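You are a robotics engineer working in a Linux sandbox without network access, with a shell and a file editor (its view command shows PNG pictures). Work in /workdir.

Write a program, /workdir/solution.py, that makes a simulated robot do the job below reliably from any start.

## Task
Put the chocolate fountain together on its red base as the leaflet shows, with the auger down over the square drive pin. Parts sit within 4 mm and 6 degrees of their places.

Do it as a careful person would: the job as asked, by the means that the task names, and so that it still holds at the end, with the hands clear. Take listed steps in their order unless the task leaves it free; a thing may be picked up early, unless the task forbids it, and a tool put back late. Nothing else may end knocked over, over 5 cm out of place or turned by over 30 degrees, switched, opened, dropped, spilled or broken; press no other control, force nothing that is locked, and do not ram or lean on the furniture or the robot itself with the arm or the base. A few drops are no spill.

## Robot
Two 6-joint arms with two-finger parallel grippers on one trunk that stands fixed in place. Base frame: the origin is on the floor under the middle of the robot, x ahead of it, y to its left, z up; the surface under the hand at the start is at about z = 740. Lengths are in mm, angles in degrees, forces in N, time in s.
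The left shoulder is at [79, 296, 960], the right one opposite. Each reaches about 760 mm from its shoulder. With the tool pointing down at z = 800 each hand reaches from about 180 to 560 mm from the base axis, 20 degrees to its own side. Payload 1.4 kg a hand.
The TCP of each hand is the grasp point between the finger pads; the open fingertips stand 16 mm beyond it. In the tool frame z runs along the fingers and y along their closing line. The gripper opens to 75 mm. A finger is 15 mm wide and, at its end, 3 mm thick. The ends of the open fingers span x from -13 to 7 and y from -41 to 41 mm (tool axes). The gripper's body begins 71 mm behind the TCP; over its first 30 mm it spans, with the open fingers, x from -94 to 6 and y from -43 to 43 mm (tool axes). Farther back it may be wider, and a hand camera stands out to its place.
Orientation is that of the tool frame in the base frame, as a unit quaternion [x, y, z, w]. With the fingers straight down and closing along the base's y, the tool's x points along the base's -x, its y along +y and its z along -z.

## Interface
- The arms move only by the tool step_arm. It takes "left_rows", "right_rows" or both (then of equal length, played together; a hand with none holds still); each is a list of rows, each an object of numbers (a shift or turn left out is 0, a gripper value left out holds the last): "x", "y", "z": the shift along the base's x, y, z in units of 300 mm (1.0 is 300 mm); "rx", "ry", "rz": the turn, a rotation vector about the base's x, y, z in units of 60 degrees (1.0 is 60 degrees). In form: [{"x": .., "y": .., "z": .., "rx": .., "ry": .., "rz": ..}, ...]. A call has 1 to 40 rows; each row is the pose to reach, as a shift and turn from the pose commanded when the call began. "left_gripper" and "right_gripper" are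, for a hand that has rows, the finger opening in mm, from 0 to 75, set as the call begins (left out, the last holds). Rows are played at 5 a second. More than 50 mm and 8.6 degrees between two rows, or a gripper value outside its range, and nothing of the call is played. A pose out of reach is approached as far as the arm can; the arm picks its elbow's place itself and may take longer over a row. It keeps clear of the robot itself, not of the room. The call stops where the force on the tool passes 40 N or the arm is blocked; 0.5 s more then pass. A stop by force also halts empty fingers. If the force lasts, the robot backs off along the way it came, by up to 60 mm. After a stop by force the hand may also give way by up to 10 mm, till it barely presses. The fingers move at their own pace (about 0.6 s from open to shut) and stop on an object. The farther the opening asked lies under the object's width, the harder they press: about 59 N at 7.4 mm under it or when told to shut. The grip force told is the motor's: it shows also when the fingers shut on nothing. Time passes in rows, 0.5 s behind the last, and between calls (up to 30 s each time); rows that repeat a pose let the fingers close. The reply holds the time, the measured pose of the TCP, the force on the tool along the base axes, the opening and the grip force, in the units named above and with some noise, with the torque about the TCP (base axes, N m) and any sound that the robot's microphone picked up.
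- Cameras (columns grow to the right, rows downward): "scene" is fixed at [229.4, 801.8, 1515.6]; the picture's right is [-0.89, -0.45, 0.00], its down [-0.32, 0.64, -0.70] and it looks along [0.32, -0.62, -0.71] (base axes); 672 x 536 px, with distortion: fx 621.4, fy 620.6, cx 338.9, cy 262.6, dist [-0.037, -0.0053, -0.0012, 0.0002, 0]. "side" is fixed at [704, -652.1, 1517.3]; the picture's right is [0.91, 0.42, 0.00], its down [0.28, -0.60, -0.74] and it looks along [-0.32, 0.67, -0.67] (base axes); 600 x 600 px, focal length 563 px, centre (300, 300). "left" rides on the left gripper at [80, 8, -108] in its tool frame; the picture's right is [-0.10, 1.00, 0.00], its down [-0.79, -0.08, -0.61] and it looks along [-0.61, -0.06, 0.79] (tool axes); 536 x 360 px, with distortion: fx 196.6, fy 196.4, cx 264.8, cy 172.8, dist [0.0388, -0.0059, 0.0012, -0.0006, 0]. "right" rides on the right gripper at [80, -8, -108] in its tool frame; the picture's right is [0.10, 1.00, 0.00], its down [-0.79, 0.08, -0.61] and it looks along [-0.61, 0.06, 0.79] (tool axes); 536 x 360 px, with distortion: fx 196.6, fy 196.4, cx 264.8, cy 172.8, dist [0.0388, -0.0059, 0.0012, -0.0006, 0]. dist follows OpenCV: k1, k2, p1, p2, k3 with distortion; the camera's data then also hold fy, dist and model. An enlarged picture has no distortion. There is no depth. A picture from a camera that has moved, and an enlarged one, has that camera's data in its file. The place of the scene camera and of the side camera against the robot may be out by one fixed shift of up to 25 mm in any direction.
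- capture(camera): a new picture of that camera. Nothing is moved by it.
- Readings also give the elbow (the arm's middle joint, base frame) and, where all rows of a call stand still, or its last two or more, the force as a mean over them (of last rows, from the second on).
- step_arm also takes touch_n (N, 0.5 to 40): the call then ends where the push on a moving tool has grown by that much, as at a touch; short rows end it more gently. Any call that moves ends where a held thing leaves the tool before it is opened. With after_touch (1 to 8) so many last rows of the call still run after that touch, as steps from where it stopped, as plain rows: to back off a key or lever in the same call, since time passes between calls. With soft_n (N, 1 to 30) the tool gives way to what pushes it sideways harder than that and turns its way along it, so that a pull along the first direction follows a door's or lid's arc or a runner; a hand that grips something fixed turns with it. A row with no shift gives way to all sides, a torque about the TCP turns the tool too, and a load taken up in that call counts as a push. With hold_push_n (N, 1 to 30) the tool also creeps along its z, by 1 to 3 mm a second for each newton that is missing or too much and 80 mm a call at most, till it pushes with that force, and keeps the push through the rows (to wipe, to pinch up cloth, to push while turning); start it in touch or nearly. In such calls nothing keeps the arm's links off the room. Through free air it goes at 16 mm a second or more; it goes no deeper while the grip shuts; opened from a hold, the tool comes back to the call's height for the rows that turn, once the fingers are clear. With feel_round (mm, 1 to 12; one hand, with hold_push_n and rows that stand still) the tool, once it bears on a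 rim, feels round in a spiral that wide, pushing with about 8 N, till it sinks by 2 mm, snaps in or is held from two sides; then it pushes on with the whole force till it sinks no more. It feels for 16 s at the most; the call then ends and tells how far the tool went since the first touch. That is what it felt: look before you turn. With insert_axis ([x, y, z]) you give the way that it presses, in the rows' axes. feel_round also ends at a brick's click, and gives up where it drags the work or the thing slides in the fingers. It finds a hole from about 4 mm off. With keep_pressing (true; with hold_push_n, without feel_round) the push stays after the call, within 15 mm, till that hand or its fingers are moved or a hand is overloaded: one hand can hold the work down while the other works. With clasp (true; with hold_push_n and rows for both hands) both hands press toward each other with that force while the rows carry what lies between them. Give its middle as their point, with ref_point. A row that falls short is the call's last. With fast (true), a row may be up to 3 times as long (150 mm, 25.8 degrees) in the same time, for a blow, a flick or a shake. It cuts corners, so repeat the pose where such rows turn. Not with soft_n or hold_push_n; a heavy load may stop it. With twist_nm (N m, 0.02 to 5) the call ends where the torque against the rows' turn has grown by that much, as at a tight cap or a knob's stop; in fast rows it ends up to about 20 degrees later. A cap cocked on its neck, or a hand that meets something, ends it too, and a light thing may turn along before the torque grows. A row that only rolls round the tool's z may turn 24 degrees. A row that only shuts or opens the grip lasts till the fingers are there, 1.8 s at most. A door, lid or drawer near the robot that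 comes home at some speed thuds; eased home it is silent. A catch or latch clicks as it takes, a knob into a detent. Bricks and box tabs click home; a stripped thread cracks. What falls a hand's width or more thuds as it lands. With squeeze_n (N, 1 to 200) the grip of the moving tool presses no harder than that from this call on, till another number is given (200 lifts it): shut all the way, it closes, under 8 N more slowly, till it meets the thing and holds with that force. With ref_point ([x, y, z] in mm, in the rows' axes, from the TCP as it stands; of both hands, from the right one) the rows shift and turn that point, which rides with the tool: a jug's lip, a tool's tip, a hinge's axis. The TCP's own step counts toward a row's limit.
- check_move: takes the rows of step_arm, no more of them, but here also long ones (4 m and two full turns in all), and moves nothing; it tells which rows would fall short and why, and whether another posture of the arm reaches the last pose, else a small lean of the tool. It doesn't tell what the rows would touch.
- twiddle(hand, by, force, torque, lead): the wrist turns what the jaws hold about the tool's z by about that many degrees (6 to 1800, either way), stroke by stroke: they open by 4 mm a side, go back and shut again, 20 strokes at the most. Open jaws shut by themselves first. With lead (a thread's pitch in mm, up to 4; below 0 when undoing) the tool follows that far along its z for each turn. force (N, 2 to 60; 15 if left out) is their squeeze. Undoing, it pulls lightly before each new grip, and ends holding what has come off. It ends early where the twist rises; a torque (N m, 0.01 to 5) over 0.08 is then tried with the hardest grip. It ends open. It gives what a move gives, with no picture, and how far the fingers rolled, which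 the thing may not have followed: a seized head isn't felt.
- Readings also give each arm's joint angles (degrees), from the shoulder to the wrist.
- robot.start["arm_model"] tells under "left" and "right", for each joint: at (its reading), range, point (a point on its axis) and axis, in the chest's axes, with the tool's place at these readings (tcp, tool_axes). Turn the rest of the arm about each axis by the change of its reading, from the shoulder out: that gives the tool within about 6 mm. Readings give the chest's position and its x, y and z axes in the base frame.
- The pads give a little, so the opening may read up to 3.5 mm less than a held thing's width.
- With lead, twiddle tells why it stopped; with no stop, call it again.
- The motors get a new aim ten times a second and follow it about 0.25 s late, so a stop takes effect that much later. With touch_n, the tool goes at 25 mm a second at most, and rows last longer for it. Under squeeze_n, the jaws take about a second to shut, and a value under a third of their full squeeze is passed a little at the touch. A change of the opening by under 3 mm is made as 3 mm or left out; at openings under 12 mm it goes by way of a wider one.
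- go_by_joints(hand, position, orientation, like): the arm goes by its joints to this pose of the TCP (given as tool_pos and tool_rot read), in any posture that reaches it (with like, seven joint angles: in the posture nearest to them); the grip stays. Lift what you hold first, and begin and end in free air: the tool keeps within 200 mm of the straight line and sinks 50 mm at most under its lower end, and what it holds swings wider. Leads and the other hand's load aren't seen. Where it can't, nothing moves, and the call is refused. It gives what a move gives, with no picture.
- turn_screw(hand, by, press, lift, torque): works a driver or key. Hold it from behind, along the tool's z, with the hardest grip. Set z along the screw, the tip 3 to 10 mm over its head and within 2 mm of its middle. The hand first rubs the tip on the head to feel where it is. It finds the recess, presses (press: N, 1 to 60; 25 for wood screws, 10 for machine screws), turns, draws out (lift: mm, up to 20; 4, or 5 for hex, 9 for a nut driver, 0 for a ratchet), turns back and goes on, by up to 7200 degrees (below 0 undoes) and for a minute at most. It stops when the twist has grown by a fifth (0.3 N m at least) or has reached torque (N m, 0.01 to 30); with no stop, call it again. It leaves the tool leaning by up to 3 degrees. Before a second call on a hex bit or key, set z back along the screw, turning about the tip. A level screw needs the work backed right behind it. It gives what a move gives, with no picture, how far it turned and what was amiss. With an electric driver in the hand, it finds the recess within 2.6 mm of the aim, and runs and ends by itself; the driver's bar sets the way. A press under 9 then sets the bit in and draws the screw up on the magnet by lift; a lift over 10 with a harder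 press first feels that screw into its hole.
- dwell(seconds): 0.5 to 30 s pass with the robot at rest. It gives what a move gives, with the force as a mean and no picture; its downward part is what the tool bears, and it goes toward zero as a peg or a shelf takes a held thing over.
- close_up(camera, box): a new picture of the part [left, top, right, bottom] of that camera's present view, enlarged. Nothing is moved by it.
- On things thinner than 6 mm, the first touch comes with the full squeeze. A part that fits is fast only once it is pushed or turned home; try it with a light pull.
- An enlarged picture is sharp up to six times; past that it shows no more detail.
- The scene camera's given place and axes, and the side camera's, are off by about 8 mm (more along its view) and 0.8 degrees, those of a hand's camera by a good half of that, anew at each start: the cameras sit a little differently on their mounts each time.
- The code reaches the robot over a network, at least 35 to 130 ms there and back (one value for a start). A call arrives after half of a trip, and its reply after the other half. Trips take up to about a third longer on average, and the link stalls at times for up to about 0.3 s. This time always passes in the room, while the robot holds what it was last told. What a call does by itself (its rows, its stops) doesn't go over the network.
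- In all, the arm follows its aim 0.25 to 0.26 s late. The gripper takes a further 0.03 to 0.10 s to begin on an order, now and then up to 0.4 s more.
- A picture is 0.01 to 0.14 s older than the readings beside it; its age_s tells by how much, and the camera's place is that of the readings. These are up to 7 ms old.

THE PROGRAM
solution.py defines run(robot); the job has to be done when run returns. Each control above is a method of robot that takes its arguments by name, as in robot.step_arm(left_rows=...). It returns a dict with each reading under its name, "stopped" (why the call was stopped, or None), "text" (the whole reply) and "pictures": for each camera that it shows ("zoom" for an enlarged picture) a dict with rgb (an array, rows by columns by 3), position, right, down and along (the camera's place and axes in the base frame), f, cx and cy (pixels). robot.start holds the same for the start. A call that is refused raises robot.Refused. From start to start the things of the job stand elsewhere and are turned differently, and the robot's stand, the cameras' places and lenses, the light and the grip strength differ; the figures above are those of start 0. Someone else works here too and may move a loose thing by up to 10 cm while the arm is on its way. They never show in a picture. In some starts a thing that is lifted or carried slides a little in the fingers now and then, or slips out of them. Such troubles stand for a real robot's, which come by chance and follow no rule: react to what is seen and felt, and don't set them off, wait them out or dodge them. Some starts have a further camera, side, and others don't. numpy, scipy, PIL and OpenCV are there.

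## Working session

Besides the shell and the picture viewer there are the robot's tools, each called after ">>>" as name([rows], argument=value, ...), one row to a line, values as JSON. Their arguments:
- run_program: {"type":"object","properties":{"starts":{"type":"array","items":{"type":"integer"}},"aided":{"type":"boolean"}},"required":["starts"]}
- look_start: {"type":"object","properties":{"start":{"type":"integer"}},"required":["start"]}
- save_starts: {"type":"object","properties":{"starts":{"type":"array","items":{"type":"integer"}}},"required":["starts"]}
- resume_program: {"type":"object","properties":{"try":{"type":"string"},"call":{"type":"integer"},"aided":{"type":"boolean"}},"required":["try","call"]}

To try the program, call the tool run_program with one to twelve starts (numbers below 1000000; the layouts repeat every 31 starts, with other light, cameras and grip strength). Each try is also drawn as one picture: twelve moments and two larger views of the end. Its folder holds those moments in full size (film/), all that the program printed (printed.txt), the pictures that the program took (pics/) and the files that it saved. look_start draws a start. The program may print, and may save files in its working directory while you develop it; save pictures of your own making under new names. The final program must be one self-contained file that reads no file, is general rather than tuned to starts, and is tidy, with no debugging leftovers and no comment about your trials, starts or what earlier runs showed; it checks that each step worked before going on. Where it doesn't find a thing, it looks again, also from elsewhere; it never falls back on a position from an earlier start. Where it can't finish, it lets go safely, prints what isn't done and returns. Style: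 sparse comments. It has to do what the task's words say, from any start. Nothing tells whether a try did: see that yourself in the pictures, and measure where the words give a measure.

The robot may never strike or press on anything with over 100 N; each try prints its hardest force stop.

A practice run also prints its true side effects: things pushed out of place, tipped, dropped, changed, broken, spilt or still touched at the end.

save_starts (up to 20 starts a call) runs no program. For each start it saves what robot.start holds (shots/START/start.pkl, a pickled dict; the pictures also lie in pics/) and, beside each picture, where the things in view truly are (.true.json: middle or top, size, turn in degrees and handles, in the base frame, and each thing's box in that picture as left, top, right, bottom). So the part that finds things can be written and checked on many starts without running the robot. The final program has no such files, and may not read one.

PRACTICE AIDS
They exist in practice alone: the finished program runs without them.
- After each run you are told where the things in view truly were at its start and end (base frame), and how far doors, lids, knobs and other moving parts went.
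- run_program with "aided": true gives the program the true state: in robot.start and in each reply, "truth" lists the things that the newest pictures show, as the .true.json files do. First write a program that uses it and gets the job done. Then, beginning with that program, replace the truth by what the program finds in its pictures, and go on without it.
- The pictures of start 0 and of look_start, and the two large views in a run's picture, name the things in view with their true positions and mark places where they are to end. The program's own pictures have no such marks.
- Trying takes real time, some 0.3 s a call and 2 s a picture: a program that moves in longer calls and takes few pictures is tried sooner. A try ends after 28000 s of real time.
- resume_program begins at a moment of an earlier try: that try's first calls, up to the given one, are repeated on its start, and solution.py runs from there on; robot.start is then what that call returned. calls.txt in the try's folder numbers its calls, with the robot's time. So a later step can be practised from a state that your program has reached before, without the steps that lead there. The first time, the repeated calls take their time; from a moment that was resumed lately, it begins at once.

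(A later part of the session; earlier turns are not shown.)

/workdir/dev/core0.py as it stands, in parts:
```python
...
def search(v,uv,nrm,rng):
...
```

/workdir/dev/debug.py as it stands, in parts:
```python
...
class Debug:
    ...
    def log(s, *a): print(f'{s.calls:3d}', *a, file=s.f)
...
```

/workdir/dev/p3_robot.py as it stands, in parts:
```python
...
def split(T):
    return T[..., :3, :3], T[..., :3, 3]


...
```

>>> run_program(starts=[40,34,52,53,55,28,71,82,85,88], aided=true)

```text
start 40: the program ran to its end; ended at 849 s after 798 calls; force stops 0; side effects: none; picture: runs/017_start40/film.png
truly, at the start (base frame, mm): fountain base middle [345.0, 220.0, 795.0], turned 166.0 degrees; fountain bowl middle [311.0, 509.0, 760.0], turned -179.0 degrees; fountain auger middle [479.0, 464.0, 825.0], turned -95.0 degrees; long tower tube middle [459.0, 561.0, 792.0], turned 152.0 degrees; large fountain tier middle [244.0, 9.0, 760.0], turned -95.0 degrees; short tower tube middle [541.0, -77.0, 778.0], turned -115.0 degrees; small fountain tier middle [395.0, -139.0, 758.0], turned -10.0 degrees; fountain crown middle [525.0, 34.0, 755.0], turned -169.0 degrees; peg block middle [479.0, 464.0, 755.0], turned -95.0 degrees
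truly, at the end (base frame, mm): fountain base middle [345.0, 220.0, 795.0], turned 166.0 degrees; fountain bowl middle [346.0, 221.0, 830.0], turned 101.0 degrees; long tower tube middle [346.0, 221.0, 866.0], turned 84.0 degrees; large fountain tier middle [346.0, 222.0, 874.0], turned -125.0 degrees; short tower tube middle [347.0, 221.0, 943.0], turned -114.0 degrees; small fountain tier middle [347.0, 221.0, 947.0], turned 27.0 degrees; fountain crown middle [347.0, 222.0, 984.0], turned -174.0 degrees; peg block middle [476.0, 463.0, 755.0], turned -96.0 degrees; red plug middle [354.0, -785.0, 747.0], turned -90.0 degrees
The fountain is put together.

start 34: the program ran to its end; ended at 785 s after 778 calls; force stops 0; side effects: none; picture: runs/017_start34/film.png
truly, at the start (base frame, mm): fountain base middle [412.0, 191.0, 795.0], turned 83.0 degrees; fountain bowl middle [499.0, 432.0, 760.0], turned 24.0 degrees; fountain auger middle [777.0, 268.0, 825.0], turned -111.0 degrees; long tower tube middle [613.0, 210.0, 792.0], turned -161.0 degrees; large fountain tier middle [445.0, -23.0, 760.0], turned -83.0 degrees; short tower tube middle [617.0, -100.0, 778.0], turned -179.0 degrees; small fountain tier middle [528.0, -249.0, 758.0], turned 32.0 degrees; fountain crown middle [607.0, 34.0, 755.0], turned -112.0 degrees
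truly, at the end (base frame, mm): fountain base middle [412.0, 191.0, 795.0], turned 83.0 degrees; fountain bowl middle [413.0, 190.0, 830.0], turned -6.0 degrees; long tower tube middle [414.0, 190.0, 866.0], turned -130.0 degrees; large fountain tier middle [414.0, 190.0, 874.0], turned -77.0 degrees; short tower tube middle [414.0, 190.0, 943.0], turned -144.0 degrees; small fountain tier middle [415.0, 191.0, 947.0], turned 77.0 degrees; fountain crown middle [414.0, 191.0, 984.0], turned -126.0 degrees
The fountain is put together.

start 52: the program ran to its end; ended at 770 s after 727 calls; force stops 0; side effects: none; picture: runs/017_start52/film.png
truly, at the start (base frame, mm): fountain base middle [477.0, 208.0, 795.0], turned 175.0 degrees; fountain bowl middle [515.0, 472.0, 760.0], turned -112.0 degrees; fountain auger middle [747.0, 313.0, 825.0], turned -83.0 degrees; long tower tube middle [616.0, 190.0, 792.0], turned -51.0 degrees; large fountain tier middle [497.0, 32.0, 760.0], turned -1.0 degrees; short tower tube middle [624.0, -110.0, 778.0], turned -10.0 degrees; small fountain tier middle [402.0, -179.0, 758.0], turned -133.0 degrees; fountain crown middle [536.0, -104.0, 755.0], turned 37.0 degrees
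truly, at the end (base frame, mm): fountain base middle [495.0, 282.0, 795.0], turned 175.0 degrees; fountain bowl middle [495.0, 283.0, 830.0], turned -132.0 degrees; fountain auger middle [495.0, 283.0, 905.0], turned -96.0 degrees; large fountain tier middle [496.0, 282.0, 874.0], turned 24.0 degrees; short tower tube middle [496.0, 282.0, 943.0], turned 24.0 degrees; small fountain tier middle [496.0, 282.0, 947.0], turned -78.0 degrees; fountain crown middle [496.0, 283.0, 984.0], turned 76.0 degrees
The base is no longer where it was.
Setback: something has been moved
The fountain is put together.

start 53: the program ran to its end; ended at 827 s after 773 calls; force stops 0; side effects: none; picture: runs/017_start53/film.png
truly, at the start (base frame, mm): fountain base middle [432.0, 265.0, 795.0], turned 119.0 degrees; fountain bowl middle [556.0, 642.0, 760.0], turned 80.0 degrees; fountain auger middle [631.0, 412.0, 825.0], turned -80.0 degrees; long tower tube middle [629.0, 312.0, 792.0], turned 53.0 degrees; large fountain tier middle [489.0, 27.0, 760.0], turned -75.0 degrees; short tower tube middle [646.0, 196.0, 778.0], turned 98.0 degrees; small fountain tier middle [476.0, -194.0, 758.0], turned -6.0 degrees; fountain crown middle [317.0, 8.0, 755.0], turned 15.0 degrees; peg block middle [631.0, 412.0, 755.0], turned -80.0 degrees
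truly, at the end (base frame, mm): fountain base middle [432.0, 265.0, 795.0], turned 119.0 degrees; fountain bowl middle [433.0, 266.0, 830.0], turned 41.0 degrees; long tower tube middle [434.0, 266.0, 866.0], turned 87.0 degrees; large fountain tier middle [434.0, 265.0, 874.0], turned -50.0 degrees; short tower tube middle [433.0, 265.0, 943.0], turned 78.0 degrees; small fountain tier middle [433.0, 265.0, 947.0], turned 39.0 degrees; fountain crown middle [432.0, 265.0, 984.0], turned 65.0 degrees; red plug middle [454.0, -735.0, 747.0], turned -90.0 degrees; red lead middle [347.0, -800.0, 743.0]
The fountain is put together.

start 55: the program ran to its end; ended at 812 s after 727 calls; force stops 0; side effects: none; picture: runs/017_start55/film.png
truly, at the start (base frame, mm): fountain base middle [389.0, 184.0, 795.0], turned -3.0 degrees; fountain bowl middle [478.0, 566.0, 760.0], turned -150.0 degrees; fountain auger middle [636.0, 347.0, 825.0], turned -72.0 degrees; long tower tube middle [447.0, 321.0, 792.0], turned -88.0 degrees; large fountain tier middle [399.0, -45.0, 760.0], turned -78.0 degrees; short tower tube middle [586.0, 209.0, 778.0], turned -163.0 degrees; small fountain tier middle [504.0, -246.0, 758.0], turned -73.0 degrees; fountain crown middle [709.0, 231.0, 755.0], turned 146.0 degrees
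truly, at the end (base frame, mm): fountain base middle [389.0, 184.0, 795.0], turned -3.0 degrees; fountain bowl middle [389.0, 183.0, 830.0], turned 155.0 degrees; fountain auger middle [389.0, 183.0, 905.0], turned -96.0 degrees; large fountain tier middle [390.0, 183.0, 874.0], turned -63.0 degrees; short tower tube middle [389.0, 183.0, 943.0], turned -143.0 degrees; small fountain tier middle [390.0, 182.0, 947.0], turned -18.0 degrees; fountain crown middle [388.0, 182.0, 984.0], turned 142.0 degrees
The fountain is put together.

start 28: the program ran to its end; ended at 275 s after 229 calls; force stops 0; side effects: ft auger on the floor; picture: runs/017_start28/film.png
truly, at the start (base frame, mm): fountain base middle [422.0, 191.0, 795.0], turned -4.0 degrees; fountain bowl middle [488.0, 514.0, 760.0], turned -34.0 degrees; fountain auger middle [801.0, 244.0, 825.0], turned -72.0 degrees; long tower tube middle [679.0, 148.0, 792.0], turned -172.0 degrees; large fountain tier middle [435.0, 5.0, 760.0], turned -91.0 degrees; short tower tube middle [605.0, 226.0, 778.0], turned -95.0 degrees; small fountain tier middle [429.0, -190.0, 758.0], turned 175.0 degrees; fountain crown middle [634.0, 12.0, 755.0], turned -20.0 degrees
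truly, at the end (base frame, mm): fountain base middle [422.0, 191.0, 795.0], turned -4.0 degrees; fountain bowl middle [423.0, 189.0, 830.0], turned -80.0 degrees; fountain auger middle [-2.0, 308.0, 12.0], turned 36.0 degrees; long tower tube middle [679.0, 148.0, 792.0], turned -172.0 degrees; large fountain tier middle [435.0, 5.0, 760.0], turned -91.0 degrees; short tower tube middle [605.0, 226.0, 778.0], turned -95.0 degrees; small fountain tier middle [429.0, -190.0, 758.0], turned 175.0 degrees; fountain crown middle [634.0, 12.0, 755.0], turned -20.0 degrees
Setback: the auger does not go down
Setback: no place to put the auger down
Setback: no place to put the auger down
Setback: no place to put the auger down
Setback: no place to put the auger down
Setback: no place to put the auger down
Setback: no place to put the auger down
Setback: no place to put the auger down
Setback: no place to put the auger down
Not fitted: auger, long tube, large tier, short tube, small tier, crown

start 71: the program ran to its end; ended at 1038 s after 942 calls; force stops 0; side effects: none; picture: runs/017_start71/film.png
truly, at the start (base frame, mm): fountain base middle [345.0, 220.0, 795.0], turned 166.0 degrees; fountain bowl middle [311.0, 509.0, 760.0], turned -179.0 degrees; fountain auger middle [479.0, 464.0, 825.0], turned -95.0 degrees; long tower tube middle [459.0, 561.0, 792.0], turned 152.0 degrees; large fountain tier middle [244.0, 9.0, 760.0], turned -95.0 degrees; short tower tube middle [541.0, -77.0, 778.0], turned -115.0 degrees; small fountain tier middle [395.0, -139.0, 758.0], turned -10.0 degrees; fountain crown middle [525.0, 34.0, 755.0], turned -169.0 degrees; peg block middle [479.0, 464.0, 755.0], turned -95.0 degrees
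truly, at the end (base frame, mm): fountain base middle [345.0, 220.0, 795.0], turned 166.0 degrees; fountain bowl middle [346.0, 221.0, 830.0], turned 92.0 degrees; fountain auger middle [345.0, 221.0, 905.0], turned -104.0 degrees; long tower tube middle [346.0, 222.0, 866.0], turned 85.0 degrees; large fountain tier middle [346.0, 222.0, 874.0], turned -131.0 degrees; short tower tube middle [345.0, 221.0, 943.0], turned -113.0 degrees; small fountain tier middle [344.0, 221.0, 947.0], turned 20.0 degrees; fountain crown middle [344.0, 220.0, 984.0], turned 171.0 degrees; peg block middle [478.0, 463.0, 755.0], turned -96.0 degrees; red plug middle [354.0, -785.0, 747.0], turned -90.0 degrees
Setback: the auger slipped out of the left hand
Setback: the left hand is held up
The fountain is put together.

start 82: the program ran to its end; ended at 782 s after 701 calls; force stops 0; side effects: none; picture: runs/017_start82/film.png
truly, at the start (base frame, mm): fountain base middle [397.0, 266.0, 795.0], turned -169.0 degrees; fountain bowl middle [348.0, 511.0, 760.0], turned -109.0 degrees; fountain auger middle [556.0, 405.0, 825.0], turned -111.0 degrees; long tower tube middle [630.0, 509.0, 792.0], turned 127.0 degrees; large fountain tier middle [456.0, 56.0, 760.0], turned -16.0 degrees; short tower tube middle [665.0, 392.0, 778.0], turned -108.0 degrees; small fountain tier middle [310.0, -121.0, 758.0], turned 87.0 degrees; fountain crown middle [516.0, -167.0, 755.0], turned 45.0 degrees; peg block middle [556.0, 405.0, 755.0], turned -111.0 degrees
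truly, at the end (base frame, mm): fountain base middle [397.0, 266.0, 795.0], turned -169.0 degrees; fountain bowl middle [397.0, 267.0, 830.0], turned -169.0 degrees; fountain auger middle [397.0, 267.0, 905.0], turned -79.0 degrees; long tower tube middle [398.0, 267.0, 866.0], turned 98.0 degrees; large fountain tier middle [397.0, 268.0, 874.0], turned 8.0 degrees; short tower tube middle [398.0, 268.0, 943.0], turned -125.0 degrees; small fountain tier middle [397.0, 268.0, 947.0], turned 154.0 degrees; fountain crown middle [397.0, 268.0, 984.0], turned 70.0 degrees; red plug middle [404.0, -735.0, 747.0], turned -90.0 degrees; red lead middle [297.0, -800.0, 743.0]; peg block middle [554.0, 406.0, 755.0], turned -111.0 degrees
The fountain is put together.

start 85: the program ran to its end; ended at 860 s after 769 calls; force stops 0; side effects: none; picture: runs/017_start85/film.png
truly, at the start (base frame, mm): fountain base middle [399.0, 286.0, 795.0], turned 179.0 degrees; fountain bowl middle [402.0, 569.0, 760.0], turned -98.0 degrees; fountain auger middle [668.0, 379.0, 825.0], turned -99.0 degrees; long tower tube middle [560.0, 521.0, 792.0], turned 145.0 degrees; large fountain tier middle [485.0, 66.0, 760.0], turned 74.0 degrees; short tower tube middle [534.0, 218.0, 778.0], turned 121.0 degrees; small fountain tier middle [342.0, -135.0, 758.0], turned 130.0 degrees; fountain crown middle [338.0, -3.0, 755.0], turned 121.0 degrees
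truly, at the end (base frame, mm): fountain base middle [399.0, 286.0, 795.0], turned 179.0 degrees; fountain bowl middle [399.0, 286.0, 830.0], turned -142.0 degrees; fountain auger middle [399.0, 286.0, 905.0], turned -90.0 degrees; long tower tube middle [400.0, 286.0, 866.0], turned 115.0 degrees; large fountain tier middle [400.0, 286.0, 874.0], turned 100.0 degrees; short tower tube middle [399.0, 286.0, 943.0], turned 105.0 degrees; small fountain tier middle [400.0, 287.0, 947.0], turned -170.0 degrees; fountain crown middle [399.0, 287.0, 984.0], turned -179.0 degrees; red lead middle [347.0, -750.0, 743.0]; red plug middle [454.0, -685.0, 747.0], turned -90.0 degrees
The fountain is put together.

start 88: the program ran to its end; ended at 847 s after 821 calls; force stops 0; side effects: none; picture: runs/017_start88/film.png
truly, at the start (base frame, mm): fountain base middle [545.0, 224.0, 795.0], turned -7.0 degrees; fountain bowl middle [603.0, 592.0, 760.0], turned 2.0 degrees; fountain auger middle [765.0, 304.0, 825.0], turned -130.0 degrees; long tower tube middle [525.0, 390.0, 792.0], turned -38.0 degrees; large fountain tier middle [392.0, 3.0, 760.0], turned -89.0 degrees; short tower tube middle [353.0, 151.0, 778.0], turned 71.0 degrees; small fountain tier middle [375.0, -158.0, 758.0], turned -25.0 degrees; fountain crown middle [549.0, -124.0, 755.0], turned -159.0 degrees
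truly, at the end (base frame, mm): fountain base middle [545.0, 224.0, 795.0], turned -7.0 degrees; fountain bowl middle [546.0, 223.0, 830.0], turned -33.0 degrees; fountain auger middle [545.0, 223.0, 905.0], turned -98.0 degrees; long tower tube middle [546.0, 223.0, 866.0], turned -44.0 degrees; large fountain tier middle [547.0, 224.0, 874.0], turned -58.0 degrees; short tower tube middle [546.0, 223.0, 943.0], turned 120.0 degrees; small fountain tier middle [545.0, 223.0, 947.0], turned 24.0 degrees; fountain crown middle [547.0, 223.0, 984.0], turned -124.0 degrees
Setback: the long tube does not go down
The fountain is put together.
```

```bash
cd /workdir/runs; n=$(grep -n '===== auger' 017_start28/log.txt | head -1 | cut -d: -f1); sed -n "$n,\$p" 017_start28/log.txt | cut -c1-190 | head -230
```

```text
110 ===== auger None
110  route r 24 gap 62 slack 16
111  mv r 24r [ -73.1 -523.3   84.3] err [-0.8  2.  -2.4] [0.2 0.3 0.2] F [ 0  1 -2] st [ 0.4 -0.3  1.8] op 75.0
111  route l 1 gap 54 slack 31
112  mv l 1r [-2.7  0.9  7.5] err [0.7 0.6 2. ] [-0.1 -0.7  0.3] F [ 0  0 -1] st [-1.1 -0.6 -0.9] op 74.5
114 pic 46 left x1.0 bo80/77/s1n8 !ba52/18/s0n0 lati68/52/s0n2 le82/38/s1n1 lotu67/84/s0n0 !shtu44/21/s0n0 smti78/100/s1n2 !pebl72/55/s0n0 !cr50/32/s0n0
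116 pic 47 left x6.0 pi87/100/s2n7
116 STATE pin cpu 43 auger [ 7.9 -2.2  0.2] yaw -71.0; base [ 8.  -2.6  0.4]; bowl [ 7.5 -1.2 -0.3]; crown [ 7.5 -2.1 -0. ]; large tier [ 7.2 -1.  -0.2]; leaflet [837 -52 740] yaw 3.0; long 
119 pic 48 scene x1.0 le72/65/s2n2 bo70/93/s0n1 ba51/63/s1n0 lati58/100/s0n0 smti61/100/s0n1 au73/99/s0n0 lotu66/100/s0n0 !pebl78/45/s0n0 shtu69/100/s0n0 cr59/100/s0n0
119 pic 49 side x1.0 bo78/87/s0n1 le78/96/s2n2 ba66/62/s0n0 au78/100/s1n1 lati73/77/s0n0 lotu76/100/s0n0 pebl82/94/s0n1 shtu74/100/s0n0 smti69/100/s0n0 cr70/100/s0n0
119 ===== auger None
119 plan -14.7 left [25 70  0]
119  route l 14 gap 19 slack 14
120  mv l 14r [372.4  52.2 -20.2] err [-1.1  1.  -0.1] [ 0.1  0.7 -0.4] F [-5  0  1] st [-0.  -1.5 -0.8] op 74.5
124 pic 50 left x1.0 au74/68/s2n10 le52/35/s1n4
124 pic 51 scene x1.0 le72/65/s2n2 bo72/97/s0n1 ba52/63/s1n0 lati57/100/s0n0 smti61/100/s0n1 au73/96/s0n0 lotu65/100/s0n0 !pebl65/45/s0n0 shtu66/100/s0n0 cr54/100/s0n0
124 pic 52 side x1.0 bo80/58/s0n1 le77/90/s2n1 ba66/60/s0n0 au76/100/s0n1 lati54/27/s0n0 pebl76/94/s0n0 shtu68/55/s0n0 smti69/100/s0n0 !cr77/27/s0n0
126 pic 53 left x2.1 au77/68/s1n10
127  mv l 4r [ 29.5  -4.8 -55.8] err [1.9 0.5 4. ] [ 0.1 -0.5  0.1] F [1 0 0] st [-0.8 -1.8 -5.6] op 74.5
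129 pic 54 left x1.5 au82/96/s2n11 pebl89/22/s1n4
130  mv l 1r [  0.1  -1.  -11.3] err [-0.5 -0.3 -1.1] [-0.   0.  -0.2] F [0 0 1] st [ 0.7 -1.8 -4.7] op 74.5
131  mv l 1r [ 0.4  0.3 -3.9] err [ 0.3 -0.2 -3.3] [ 0.1  0.3 -0.1] F [-2  1  0] st [ 0.5 -1.6 -1.3] op 74.5
132  mv l 1r [-0.3  0.2  3.3] err [ 0.1  0.1 -2.9] [0. 0. 0.] F [ 2  0 -1] st [ 0.4 -1.7  1.6] op 74.5
133  mv l 1r [-0.1 -0.1  2.9] err [-0.8  0.  -2.3] [-0.1  0.2  0.1] F [ 0  0 -1] st [ 1.1 -1.7  4. ] op 74.5
135 pic 55 left x1.5 au80/95/s2n10 pebl58/49/s5n5
136  mv l 1r [2.2 0.  2.1] err [ 2.3 -0.8  3.6] [-0.  -0.3 -0.1] F [-9  1  2] st [ 0.3 -1.2 -0.2] op 74.5
137  mv l 1r [-2.2  0.8 -3.6] err [0.6 2.  0.1] [ 0.  -0.   0.2] F [ 9  1 -2] st [-0.3 -3.2 -0.3] op 74.5
138  mv l 1r [-0.6 -2.  -0. ] err [-0.4 -1.  -1.3] [ 0.1  0.3 -0.3] F [-1  0 -1] st [ 0.  -2.2  1. ] op 74.5
138 grip miss [ 1.2 -1.   0. ]
139    TRUE auger [802.0, 244.0, 826.0] [751.0, 901.0] tilt 7 yaw -72.0
139    TRUE peg block [797.0, 238.0, 756.0] [740.0, 771.0] tilt 1 yaw -72.0
139  mv l 5r [0. 0. 0.] err [0.5 0.7 0.4] [0.  0.1 0.3] F [0 0 0] st [-0.5 -2.9  0.6] op 21.8
139 inhand [71.7  0.  23.8] tilt [76.4 -0. ] spin -69.0
140    TRUE auger [799.0, 244.0, 827.0] [752.0, 901.0] tilt 7 yaw -72.0
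140    TRUE peg block [794.0, 238.0, 756.0] [740.0, 772.0] tilt 2 yaw -72.0
140  mv l 2r [ 0. -0. 12.] err [ -2.6  -0.2 -10.3] [0.  0.8 0. ] F [ 0  0 -1] st [ 2.2 -2.7 10.9] op 21.8
141    TRUE auger [801.0, 243.0, 836.0] [761.0, 910.0] tilt 8 yaw -72.0
141    TRUE peg block [795.0, 236.0, 755.0] [740.0, 770.0] tilt 0 yaw -72.0
141  mv l 2r [ 2.6  0.2 12. ] err [-1.3 -1.  -4.4] [-0.1  0.6 -0.1] F [-7  1  0] st [ 3.5 -1.7 15.3] op 21.8
142    TRUE auger [804.0, 243.0, 852.0] [777.0, 927.0] tilt 7 yaw -72.0
142  mv l 2r [ 1.4  0.9 12. ] err [ 1.5 -0.3  5.4] [-0.2 -0.6  0. ] F [ 2  0 -2] st [ 2.  -1.4  9.9] op 21.8
143    TRUE auger [803.0, 244.0, 866.0] [791.0, 940.0] tilt 7 yaw -72.0
143  mv l 2r [-1.5  0.3 12. ] err [ 0.6 -0.5  2.4] [ 0.1 -0.5 -0. ] F [10  0 -1] st [ 1.4 -0.9  7.5] op 21.8
145 pic 56 left x1.4 au74/86/s2n21 le61/29/s1n7
145 inhand [70.9 -9.3 21.2] tilt [80.5  7.3] spin -70.9
148 pic 57 scene x1.0 le73/65/s2n2 bo70/97/s0n1 ba53/63/s1n0 lati57/100/s0n0 smti61/100/s0n1 au77/84/s1n3 lotu67/100/s0n0 !pebl25/49/s1n0 shtu67/100/s0n0 cr58/100/s0n0
148 WIDER peg block (np.float64(0.14), np.float64(0.3)) 0.76
148 pic 58 side x1.0 bo80/45/s0n0 le78/78/s2n1 ba60/47/s0n0 au75/88/s1n3 lati69/47/s0n0 pebl76/96/s2n8 shtu62/97/s0n0 smti71/100/s0n0 cr64/47/s0n0
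148 ===== auger left
148 spin score -1.3
148  route l 23 gap 28 slack 10
149    TRUE auger [425.0, 188.0, 971.0] [898.0, 1044.0] tilt 1 yaw -94.0
149  mv l 23r [-380.2  -55.1   93.7] err [1.9 0.8 8.4] [-0.2 -0.4 -0.3] F [3 1 1] st [-0.1 -1.7 -0. ] op 21.3
149  route r 27 gap 50 slack 16
150    TRUE auger [424.0, 187.0, 971.0] [896.0, 1046.0] tilt 17 yaw -96.0
150  mv r 27r [139.1 552.9 -95.4] err [ 1.4 -2.4  1.9] [-0.   0.3  0. ] F [2 0 1] st [-1.1  2.3 -0.8] op 75.0
152 pic 59 right x1.0 bo66/96/s1n12 ba51/47/s0n2 !au30/75/s3n3 le85/30/s1n5 lotu57/100/s1n2 shtu61/88/s0n1 !pebl84/39/s0n1
157 pic 60 left x1.6 !au21/76/s4n9 le61/55/s3n8
157 pic 61 scene x3.0 bo71/72/s1n5 !au19/31/s3n6 shtu70/96/s1n2
157 pic 62 right x1.6 bo67/96/s1n8 ba54/22/s1n1 !au25/72/s3n6 lotu69/61/s1n2 shtu67/88/s1n1 !pebl89/39/s0n2 !pi62/100/s0n0
157 pic 63 side x3.9 bo84/94/s2n7 ba59/33/s1n2 !au19/92/s2n11 lati83/63/s1n2 smti86/16/s1n2 pi84/100/s1n1
157   off [-0.1 -0.8 63.2] rot [-0.3 -0.8 -0.2] sd [2.14, 1.6, 1.62] misfit 31.55
159 pic 64 left x1.6 !au20/76/s2n11 le62/56/s1n5
160  mv l 1r [ 0. -0.  2.] err [ 1.2 -0.4 -3.3] [ 0.1  0.2 -0.2] F [0 0 0] st [ 1.  -1.3  4.3] op 17.1
162 WIDER auger (np.float64(0.33), np.float64(3.2)) 0.73
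162 pic 65 left x1.3 au73/76/s4n20 le84/55/s1n5 !lotu81/16/s0n2
162 inhand [ 64.1 -29.3   9.6] tilt [88.7 23.1] spin -74.7
163    TRUE auger [428.0, 189.0, 940.0] [867.0, 1013.0] tilt 1 yaw -95.0
163  mv l 4r [  5.4   2.9 -34.3] err [ 1.9 -0.7  2.9] [-0.4  0.  -0. ] F [-2 -1  2] st [ 1.  -0.9  0.7] op 17.1
164  mv l 1r [-1.9  1.2 -0. ] err [ 0.8 -0.6 -1. ] [ 0.  -0.1 -0. ] F [-1  0  0] st [ 0.2 -0.3  1.7] op 17.1
165  mv l 1r [-0.9  0.5 -0. ] err [ 0.9 -0.6  0. ] [ 0. -0.  0.] F [0 0 0] st [-0.7  0.3  1.7] op 17.1
166    TRUE auger [425.0, 190.0, 938.0] [865.0, 1011.0] tilt 1 yaw -95.0
166  mv l 1r [-0.9  0.6 -0. ] err [-0.7 -0.  -1.5] [0.  0.2 0. ] F [0 0 0] st [-0.   0.4  3.2] op 17.1
171 pic 66 left x1.8 au78/61/s2n14 le77/40/s1n7
171 pic 67 scene x3.4 bo73/70/s1n5 au47/26/s4n8 shtu72/49/s0n1
171 pic 68 right x1.7 bo64/94/s1n8 ba52/22/s1n1 au69/92/s3n5 lotu64/41/s0n2 shtu66/88/s0n2 !pebl87/39/s1n2 !pi70/100/s0n0
171 pic 69 side x4.3 bo84/89/s2n7 ba59/33/s1n2 au71/93/s3n9 lati83/59/s1n2 pi81/100/s1n1
171   off [ 2.3  0.2 32.2] rot [ 0.   0.7 -0.6] sd [0.25, 0.34, 0.21] misfit 16.04
172    TRUE auger [422.0, 192.0, 935.0] [862.0, 1008.0] tilt 0 yaw -95.0
172  mv l 1r [-3.1 -0.2 -3.1] err [1.1 0.8 0.7] [-0.2 -0.1 -0.4] F [0 1 2] st [ 0.7 -0.5  2.4] op 17.1
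173  mv l 1r [-1.2 -0.5  0. ] err [ 1.1 -0.1 -0.3] [-0.  0. -0.] F [0 0 0] st [-0.4 -0.4  2.7] op 17.1
174    TRUE auger [420.0, 191.0, 935.0] [862.0, 1008.0] tilt 0 yaw -95.0
174  mv l 1r [-1.1  0.1  0. ] err [-0.5 -0.5 -0.6] [ 0.1  0.1 -0. ] F [0 0 0] st [0.1 0.1 3.3] op 17.1
175  mv l 1r [ 0.6  0.4 -0. ] err [-0.5 -0.2  0. ] [ 0. -0.  0.] F [1 1 0] st [0.6 0.3 3.3] op 17.1
176    TRUE auger [420.0, 191.0, 932.0] [858.0, 1005.0] tilt 1 yaw -94.0
176  mv l 1r [ 0.5  0.  -4.2] err [-0.6  0.2  1.3] [0.4 0.2 0.1] F [0 1 1] st [1.2 0.1 2. ] op 17.1
176   off [-0.8  0.7 25.8] rot [0.4 0.2 0.1] sd [0.48, 0.53, 0.45] lag -1.9
177    TRUE auger [420.0, 191.0, 927.0] [854.0, 1000.0] tilt 1 yaw -94.0
177  mv l 1r [ 0.6 -0.2 -3.1] err [-0.7 -0.1 -1.3] [0.  0.6 0.1] F [0 1 3] st [1.9 0.2 3.3] op 17.1
177   off [-1.3 -0.1 21.3] rot [0.  0.6 0.1] sd [0.54, 0.58, 0.52] lag -2.9
178  mv l 1r [ 0.7  0.1 -0. ] err [-0.6  0.1  0. ] [0.  0.5 0.1] F [0 0 1] st [2.5 0.2 3.2] op 17.1
178   off [-1.1  0.1 21.3] rot [0.  0.5 0.1] sd [0.54, 0.59, 0.52] lag -2.3
179  mv l 1r [ 0.5 -0.1 -0.1] err [-0.2  0.7  0.3] [0.1 0.1 0.2] F [-1  0  0] st [ 2.8 -0.5  3. ] op 17.1
179   off [-0.9  0.8 21.5] rot [0.1 0.5 0.2] sd [0.56, 0.61, 0.54] lag -1.6
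180    TRUE auger [421.0, 189.0, 928.0] [855.0, 1002.0] tilt 1 yaw -95.0
180  mv l 1r [ 0.2 -0.6 -0.1] err [ 0.9 -0.7  1. ] [ 0.1 -0.3 -0.2] F [ 0 -1 -3] st [1.9 0.2 2. ] op 17.1
180   off [ 0.5 -0.5 22.5] rot [ 0.1  0.3 -0.2] sd [0.61, 0.65, 0.58] lag -0.4
181  mv l 1r [-0.8  0.6 -2.5] err [0.3 0.2 2. ] [ 0.1  0.4 -0.2] F [0 0 1] st [1.6 0.  0. ] op 17.1
181   off [-0.2  0.3 21.9] rot [ 0.1  0.4 -0.2] sd [0.63, 0.67, 0.6] lag 1.7
182  mv l 1r [-0.4 -0.1 -2.5] err [ 0.4 -0.1  2.5] [ 0.1 -0.1 -0.3] F [ 0 -1  1] st [ 1.2  0.1 -2.5] op 17.1
182   off [-0.2  0.1 21.9] rot [ 0.2  0.5 -0.3] sd [0.64, 0.67, 0.61] lag 3.9
183  mv l 1r [ 0. -0.  1.] err [0.2 0.  0.1] [-0.1 -0.2  0. ] F [0 0 0] st [-0.2 -0.  -0.1] op 17.1
188 pic 70 left x1.8 bo73/16/s0n6 au78/63/s1n13 le73/42/s1n5 !pi89/47/s3n4
188 pic 71 scene x3.6 bo75/70/s1n5 au71/20/s1n5 shtu76/37/s0n1
188 pic 72 right x1.8 bo66/94/s1n7 ba53/22/s1n1 au70/92/s2n5 lotu68/25/s0n1 shtu68/88/s0n1 !pebl90/39/s1n2 !pi75/100/s0n0
188 pic 73 side x4.5 bo83/87/s1n7 ba57/33/s1n2 au72/93/s2n9 lati83/56/s1n2 pi81/83/s1n1
188   off [-2.1  0.1 23.2] rot [ 0.1  0.5 -0.2] sd [0.26, 0.32, 0.19] misfit 11.54
189    TRUE auger [421.0, 191.0, 925.0] [852.0, 999.0] tilt 1 yaw -94.0
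189  mv l 1r [-0.  -0.  -6.8] err [1.3 0.  3.3] [0.2 0.5 0.3] F [0 0 2] st [ 0.4 -0.1 -3.4] op 17.1
190  mv l 13r [ 0. -0. -0.] err [ 0.5  0.7 -0.2] [-0.2  0.1 -0.3] F [0 0 1] st [-0.5 -0.7  0.2] op 16.8
190   off [-0.9  0.9 19.4] rot [ 0.2  1.1 -0.2] sd [0.4, 0.44, 0.35] wiggle
191  mv l 13r [ 0.  0. -0.] err [ 0.7 -0.4  0.1] [ 0.1 -0.1 -0.1] F [ 0  0 -1] st [-1.2 -0.3  0.1] op 16.8
191   off [-0.1  0.6 19.5] rot [ 0.3  1.  -0.3] sd [0.42, 0.47, 0.37] wiggle
192  mv l 13r [-0.  0.  0.] err [-1.1 -0.  -0.8] [-0.   0.2  0.1] F [2 0 3] st [-0.1 -0.3  0.9] op 16.8
192   off [-1.4  0.6 18.7] rot [ 0.3  1.2 -0.2] sd [0.46, 0.5, 0.41] wiggle
193    TRUE auger [421.0, 190.0, 927.0] [854.0, 1001.0] tilt 1 yaw -95.0
193  mv l 13r [-0.  0.  0.] err [ 0.5 -1.9  2.9] [-0.1 -0.4  0.1] F [1 1 3] st [-0.6  1.6 -2. ] op 16.8
193   off [-0.5 -1.5 21.7] rot [ 0.2  0.8 -0.1] sd [0.52, 0.55, 0.47] wiggle
193 TROUBLE the auger does not go down 
194    TRUE auger [420.0, 190.0, 939.0] [866.0, 1012.0] tilt 1 yaw -95.0
194  mv l 2r [ 0.  -0.  11.8] err [-0.7  1.7  0. ] [ 0.  -0.2  0.2] F [0 0 1] st [ 0.1 -0.1 -2. ] op 16.8
195    TRUE auger [421.0, 190.0, 950.0] [877.0, 1023.0] tilt 1 yaw -95.0
195  mv l 2r [ 0.8 -1.7 11.8] err [ 0.1  0.4 -0.6] [-0.  -0.2  0.1] F [ 1  0 -2] st [ 0.  -0.5 -1.4] op 16.8
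198 pic 74 scene x1.0 le72/65/s2n1 bo64/70/s0n0 ba49/50/s1n0 lati58/100/s0n0 au74/33/s1n1 smti58/100/s0n0 lotu68/100/s0n0 !pebl82/51/s1n1 shtu69/100/s0n0 cr61/100/s0n0
198 pic 75 side x1.0 bo80/94/s0n0 le78/96/s2n1 ba64/67/s0n0 au69/93/s2n2 lati69/77/s0n0 lotu77/100/s0n0 pebl83/100/s0n2 shtu75/100/s0n0 smti71/100/s0n0 cr65/100/s0n0
198 ===== auger left
198  route l 22 gap 28 slack 9
199    TRUE auger [233.0, 479.0, 1022.0] [972.0, 1073.0] tilt 58 yaw -18.0
199  mv l 22r [-188.9  277.4   84.8] err [ 0.7 -3.   0.6] [ 0.1 -0.4  0.1] F [-1 -2 -2] st [-0.7  2.5 -2. ] op 16.8
199  route r 5 gap 52 slack 32
200  mv r 5r [ 25.1  92.  -27.8] err [0.4 0.6 0.3] [ 0.4 -0.7  0.1] F [2 3 0] st [-2.1  1.  -1.5] op 75.0
202 pic 76 right x1.0 bo67/91/s1n14 ba69/21/s1n2 au69/88/s1n6 le83/27/s2n3 lotu63/100/s0n2 !pebl80/74/s0n1
204 pic 77 right x6.0 pi74/100/s2n7
204 STATE pin cpu 63 auger [ 8.5  0.1 11.7] yaw -18.0; base [ 8.7 -1.9  0.4]; bowl [ 8.1 -0.6 -0.2]; crown [ 8.3 -1.4 -0. ]; large tier [ 7.9 -0.3 -0.1]; leaflet [-13.2  -2.4  -0.2] yaw 3.0;
207 pic 78 scene x1.0 le72/65/s2n1 bo67/80/s0n0 ba57/63/s1n0 lati55/100/s0n0 smti60/100/s0n0 au50/30/s0n1 lotu68/100/s0n0 !pebl81/51/s0n1 shtu69/100/s0n0 cr62/100/s0n0
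207 pic 79 side x1.0 bo79/96/s0n0 le78/96/s2n1 ba68/62/s0n0 au74/50/s1n3 lati75/77/s0n0 lotu77/100/s0n0 pebl85/100/s0n1 shtu75/100/s0n0 smti71/100/s0n0 cr66/100/s0n0
207 ===== auger left
207 spin score -inf
207 TROUBLE no place to put the auger down 
210 pic 80 scene x1.0 le72/65/s2n1 bo68/81/s0n0 ba55/63/s1n0 lati54/100/s1n0 smti60/100/s0n0 au51/30/s0n0 lotu67/100/s0n0 !pebl79/51/s0n0 shtu70/100/s0n0 cr62/100/s0n0
210 pic 81 side x1.0 bo79/96/s0n0 le79/96/s2n1 ba66/62/s0n0 au74/51/s1n2 lati72/77/s0n0 lotu77/100/s0n0 pebl83/100/s0n1 shtu76/100/s0n0 smti71/100/s0n0 cr70/100/s0n0
210 ===== auger left
210 spin score -inf
210 TROUBLE no place to put the auger down 
213 pic 82 scene x1.0 le72/65/s2n1 bo68/81/s0n0 ba57/63/s1n0 lati57/100/s1n0 smti59/100/s0n0 au47/30/s0n0 lotu67/100/s0n0 !pebl81/51/s0n0 shtu68/100/s0n0 cr64/100/s0n0
213 pic 83 side x1.0 bo79/96/s0n0 le78/96/s2n1 ba66/62/s0n0 au73/51/s1n1 lati73/77/s0n0 lotu77/100/s0n0 pebl84/100/s0n1 shtu75/100/s0n0 smti72/100/s0n0 cr69/100/s0n0
213 ===== auger left
213 spin score -inf
213 TROUBLE no place to put the auger down 
216 pic 84 scene x1.0 le72/65/s2n1 bo67/81/s0n0 ba57/63/s1n0 lati55/100/s1n0 smti60/100/s0n0 au43/30/s0n0 lotu66/100/s0n0 !pebl81/51/s0n0 shtu69/100/s0n0 cr62/100/s0n0
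216 pic 85 side x1.0 bo80/96/s0n0 le79/96/s2n1 ba66/62/s0n0 au71/51/s0n1 lati72/77/s0n0 lotu78/100/s0n0 pebl85/100/s0n1 shtu72/100/s0n0 smti70/100/s0n0 cr69/100/s0n0
216 ===== auger left
216 spin score -inf
216 TROUBLE no place to put the auger down 
219 pic 86 scene x1.0 le73/65/s2n1 bo67/81/s0n0 ba54/63/s0n0 lati55/100/s0n0 smti59/100/s0n0 au47/30/s0n0 lotu66/100/s0n0 !pebl81/51/s0n0 shtu69/100/s0n0 cr62/100/s0n0
219 pic 87 side x1.0 bo80/96/s0n0 le79/96/s1n1 ba68/62/s0n0 au72/51/s1n1 lati74/77/s0n0 lotu77/100/s0n0 pebl87/100/s0n1 shtu75/100/s0n0 smti71/100/s0n0 cr68/100/s0n0
219 ===== auger left
219 spin score -inf
219 TROUBLE no place to put the auger down 
222 pic 88 scene x1.0 le73/65/s2n1 bo67/81/s0n0 ba55/63/s1n0 lati56/100/s0n0 smti59/100/s0n0 au45/30/s0n0 lotu67/100/s0n0 !pebl80/51/s0n0 shtu69/100/s0n0 cr62/100/s0n0
222 pic 89 side x1.0 bo79/96/s0n0 le79/96/s1n1 ba67/62/s0n0 au73/51/s1n1 lati75/77/s0n0 lotu78/100/s0n0 pebl84/100/s0n0 shtu74/100/s0n0 smti70/100/s0n0 cr68/100/s0n0
222 ===== auger left
222 spin score -inf
222 TROUBLE no place to put the auger down 
222 TROUBLE no place to put the auger down 
222 TROUBLE no place to put the auger down 
223    TRUE auger [234.0, 480.0, 827.0] [777.0, 877.0] tilt 58 yaw -18.0
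223  mv l 40r [  -1.5    1.1 -198.6] err [0.5 0.1 3.2] [-0.2  0.1 -0.1] F [-1  0  1] st [-1.2  2.2 -5.6] op 16.8
224    TRUE auger [234.0, 480.0, 821.0] [771.0, 872.0] tilt 58 yaw -18.0
224  mv l 15r [ -0.5   0.4 -73.8] err [ 0.6 -0.2 71.2] [-0.2  0.1 -0.1] F [0 1 0] st [ -1.3   2.4 -73.5] op 16.8
225    TRUE auger [-1.0, 309.0, 13.0] [-5.0, 31.0] tilt 90 yaw 36.0
225  mv l 5r [ 0.  0. -0.] err [-0.6 -0.7 -1.4] [-0.2  0.2 -0. ] F [ 0  0 -1] st [0.6 0.7 1.4] op 26.9 heard: thud, thud
226  mv l 5r [-0. -0. -0.] err [0.9 1.2 1. ] [ 0.3 -0.3  0.2] F [0 0 0] st [-0.3 -0.5  0.4] op 74.8
227  mv l 4r [-16.8 -18.2  69.5] err [ 0.9  0.5 -3. ] [-0.2  0.2  0.1] F [ 0 -1 -2] st [-1.2 -1.   3.4] op 74.8
227  route l 6 gap 43 slack 6
228  mv l 6r [ 17.3  18.7 136.6] err [ 0.5  0.2 -0.7] [ 0.1 -0.3 -0.4] F [-1  0 -3] st [-1.7 -1.2  4.1] op 74.8
228  route r 29 gap 55 slack 16
229  mv r 29r [-167.7 -643.5  121.1] err [-2.   2.1  0.5] [0.1 0.1 0. ] F [2 0 1] st [ 0.6 -1.2 -1.2] op 75.0
229 END cpu 70
```

```bash
cd /workdir/dev; cat > augs.py <<'EOF'
import glob,re,sys
for f in sorted(glob.glob('/workdir/runs/01[1-9]*/log.txt')+glob.glob('/workdir/runs/02*/log.txt')):
    L=open(f).read().split('\n'); cur=None; out=[]
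    for i,l in enumerate(L):
        m=re.search(r'===== (.*) (\w+)$',l)
        if m: cur=m[1]
        if cur!='auger': continue
        m=re.search(r'^\s*\d+ plan (\S+) (\w+)',l)
        if m: out.append(f'| plan {m[1]} {m[2][0]}')
        if 'grip miss' in l:
            out.append(l.split('miss')[1].replace('  ',' '))
            for k in L[i+1:i+6]:
                m=re.search(r'5r.* op (\S+)',k)
                if m: out.append('op '+m[1]); break
        m=re.search(r'inhand .*tilt \[\s*(\S+)\s+(\S+)\s*\] spin (\S+)',l)
        if m: out.append(f'({m[1]},{m[2]},{m[3]})')
        if 'TROUBLE' in l: out.append('T:'+l.split('TROUBLE')[1][:25])
    print(f.split('/')[3],' '.join(out)[:230])
EOF
python3 augs.py
```

```text
011_start0 | plan -1.1 l  [0.2 0.3 0.1] op 25.1 (57.1,0.,-45.5) (57.2,0.5,-45.6)
011_start10 | plan -1.0 l  [ 0.1 -0.5 0.3] op 24.0 (57.1,-0.,-129.2) (57.1,1.2,-129.9)
011_start12 | plan -0.7 l  [4. 0.4 0.3] op 24.2 (56.6,0.,-82.8) (56.3,1.4,-82.3)
011_start13 | plan -0.3 l  [ 0.6 -0.3 0.2] op 24.8 (57.2,-0.,-82.3) (57.6,0.8,-83.6)
011_start15 | plan -0.2 l  [ 0.4 -1.7 -0.5] op 23.7 (56.9,-0.,-76.5) (56.9,0.6,-74.1)
011_start19 | plan -1.9 l  [-0.7 -0.  0.1] op 24.9 (48.9,-0.,-90.7) (49.2,0.9,-90.0)
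011_start21 | plan -0.1 l  [ 0.6 -1.9 0.7] op 24.2 (60.6,-0.,-74.9) (60.6,0.3,-75.3)
011_start27 | plan -1.3 l  [ 0.  0.1 -0.6] op 23.4 (57.,-0.,-105.0) (56.8,0.8,-108.6)
011_start3 
011_start6 | plan -0.2 l  [-0.  0.  0.2] op 24.8 (56.7,0.,-84.2) (56.6,1.1,-84.4)
011_start7 
011_start8 | plan -0.2 l  [-0.1 0.1 -0. ] op 22.8 (56.1,-0.,-108.1) (56.3,1.6,-112.1)
012_start1 | plan -0.1 l  [ 1.6 -0.6 0.4] op 24.1 (56.2,-0.,-75.6) (56.4,0.7,-76.3)
012_start11 | plan -0.4 l  [-0.  0.1 0.1] op 23.2 (56.7,0.,-113.7) (56.7,0.9,-114.2)
012_start14 | plan -0.2 l  [-0.2 -0.3 -0.4] op 24.7 (57.,-0.,-53.0) (57.,0.8,-54.5)
012_start16 | plan -0.7 l  [-0.2 -0.2 -0. ] op 24.1 (57.,0.,-74.5) (57.1,0.4,-74.2)
012_start17 | plan -1.1 l  [-0.7 0.2 0.2] op 24.8 (56.9,-0.,-83.0) (57.,0.6,-84.0)
012_start18 | plan -0.7 l  [ 1.3 -2.4 1.2] op 24.2 (57.,-0.,-99.1) (57.2,1.1,-101.9)
012_start2 | plan -3.5 l  [ 0.3 -0.6 0.8] op 23.7 (53.4,0.,-16.2) (53.5,-0.1,-16.7)
012_start3 | plan -1.4 l  [2. 0. 0.1] op 19.8 (69.5,0.,-99.6) T: the auger is not seen in T: the auger is not on the  T: not found: auger  T: not found: auger 
012_start4 | plan -4.5 l  [-0.1 0.2 -0.4] op 25.0 (44.7,-0.,-85.3) (44.7,0.8,-86.1)
012_start5 | plan -0.2 l  [-0.  0. -0.7] op 24.9 (57.1,-0.,-82.9) (56.9,0.8,-83.6)
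012_start7  [ 0.2 -0.3 -0.4] op 43.4 (33.6,0.,90.0) T: the large tier slipped o  [-0.1 0.5 0.8] op 43.2 (34.,0.,89.8) (33.9,-0.1,89.8) (34.,-0.1,89.8) | plan -0.6 l  [0.4 0.1 0.7] op 24.5 (57.1,0.,-98.5) (57.2,0.6,-99.9)
012_start9 | plan -1.3 l  [ 0.5 0.6 -0.3] op 23.0 (56.3,0.,-112.3) (56.4,1.5,-112.6)
013_start11 
013_start2 
013_start20 
013_start22 
013_start23 
013_start24 
013_start26 
013_start29 
013_start30 
013_start9 
015_start11 | plan -0.4 l  [-0.4 0.1 0.3] op 23.2 (61.1,0.,-113.5) (60.9,-0.5,-114.0) T: the auger was dropped on | plan -2.1 l  [-0.5 -0.5 -0.2] op 23.8 (52.8,-0.,-120.7) (52.4,1.3,-119.6)
015_start2 | plan -2.6 l  [ 0.1 -0.3 0.3] op 23.1 (45.2,-0.,-109.2) (45.1,-0.7,-113.4) T: the auger was dropped on | plan -3.4 l  [-0.5 -0.7 -0.3] op 24.4 (49.3,-0.,-90.6) (49.5,-0.9,-89.0)
015_start22 | plan -0.7 l  [ 1.5 -0.8 0.4] op 23.8 (53.,-0.,-75.6) (53.2,-1.,-75.0) T: the auger was dropped on  [ 0.2 -0.  0.5] op 14.6 (-57.7,0.,23.3) (-57.8,-0.,23.8) (-57.9,-0.1,23.9) | plan -1.8 l  [ 0.3 0.3 -0.9] op 23.8 (61.,0.,-148.7)
016_start40 | plan -1.1 l  [ 1. -0.1 -0.1] op 23.2 (52.6,-0.,-107.2) (52.6,-1.2,-109.0) T: the auger was dropped on  [ 0.3 -0.4 0.6] op 15.2 (86.3,-0.,-111.4) T: the auger is not seen in T: the auger is not seen in T: the auger is not seen in
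016_start51 | plan -1.1 l  [ 0.8 -0.7 0.2] op 24.7 (53.,-0.,-92.0) (53.,-0.9,-92.2) T: the auger was dropped on  [-0.1 -0.7 -0.2] op 15.7 (-88.1,0.,-90.7) (-87.7,-0.3,-91.4) (-87.8,-0.2,-91.5) | plan -2.1 l  [ 0.5 -0.1 -1.7] op 23.0 (60.,0.,7
016_start54 | plan -0.3 l  [-0.1 -0.5 0.4] op 25.1 (57.,-0.,-93.2) (57.2,-0.7,-92.9) T: the auger was dropped on | plan -1.2 l  [ 0.2 -0.6 1. ] op 23.2 (44.6,-0.,-117.2) (45.1,-1.,-117.3)
016_start57 | plan -1.4 l  [-0.2 0.1 0.8] op 23.2 (60.4,0.,-112.7) (60.5,-0.9,-113.1)
016_start59 | plan -14.4 l  [0.2 0.8 0.1] op 23.5 (77.7,-0.,-69.8) (77.9,1.2,-70.2) T: the auger was dropped on T: no grip on the auger  T: no grip on the auger  T: no grip on the auger  T: no grip on the auger  T: no grip on the auger  T: no
016_start65 | plan -3.1 l  [ 0.4 0.3 -0.1] op 23.5 (72.2,-0.,-101.4) (72.,-0.8,-103.9) T: the auger was dropped on T: not found: auger  T: not found: auger 
017_start28 | plan -14.7 l  [ 1.2 -1.  0. ] op 21.8 (76.4,-0.,-69.0) (80.5,7.3,-70.9) (88.7,23.1,-74.7) T: the auger does not go do T: no place to put the auge T: no place to put the auge T: no place to put the auge T: no place to put the aug
017_start34 | plan -3.3 l  [-0.2 0.4 0.2] op 22.9 (72.3,0.,-106.8) (72.2,-0.6,-109.9)
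017_start40 | plan -1.1 l  [ 0.8 -0.7 0.2] op 23.6 (53.5,0.,-107.3) (53.5,-1.,-108.6)
017_start52 | plan -2.4 l  [1.7 0.4 0. ] op 23.4 (64.4,-0.,-60.4) (64.1,-1.4,-63.5)
017_start53 | plan -0.7 l  [ 0. -0.5 0.1] op 23.7 (53.1,-0.,-74.9) (53.2,-0.9,-75.6)
017_start55 | plan -0.0 l  [-0.6 0.2 0.2] op 23.8 (56.5,-0.,-76.5) (56.4,-0.6,-75.7)
017_start71 | plan -1.1 l  [0.2 0.2 0.8] op 23.5 (52.5,0.,-105.6) (49.,-0.2,-110.8) T: the auger slipped out of  [-0.5 -0.6 -0.4] op 15.8 (85.8,-0.,-44.5) (85.6,0.6,-44.9) (85.6,0.5,-45.5) | plan -3.1 l T: the left hand is held up | plan -2.9
017_start82 | plan -1.2 l  [0.4 0. 0.1] op 24.7 (53.5,-0.,-98.8) (53.2,-1.,-99.0)
017_start85 | plan -0.4 l  [-0.7 0.2 0. ] op 24.6 (49.1,-0.,-97.4) (49.,-0.7,-97.2)
017_start88 | plan -1.4 l  [ 0.3 -0.4 0.5] op 22.9 (64.7,-0.,-112.7) (64.5,-1.6,-112.8)
```

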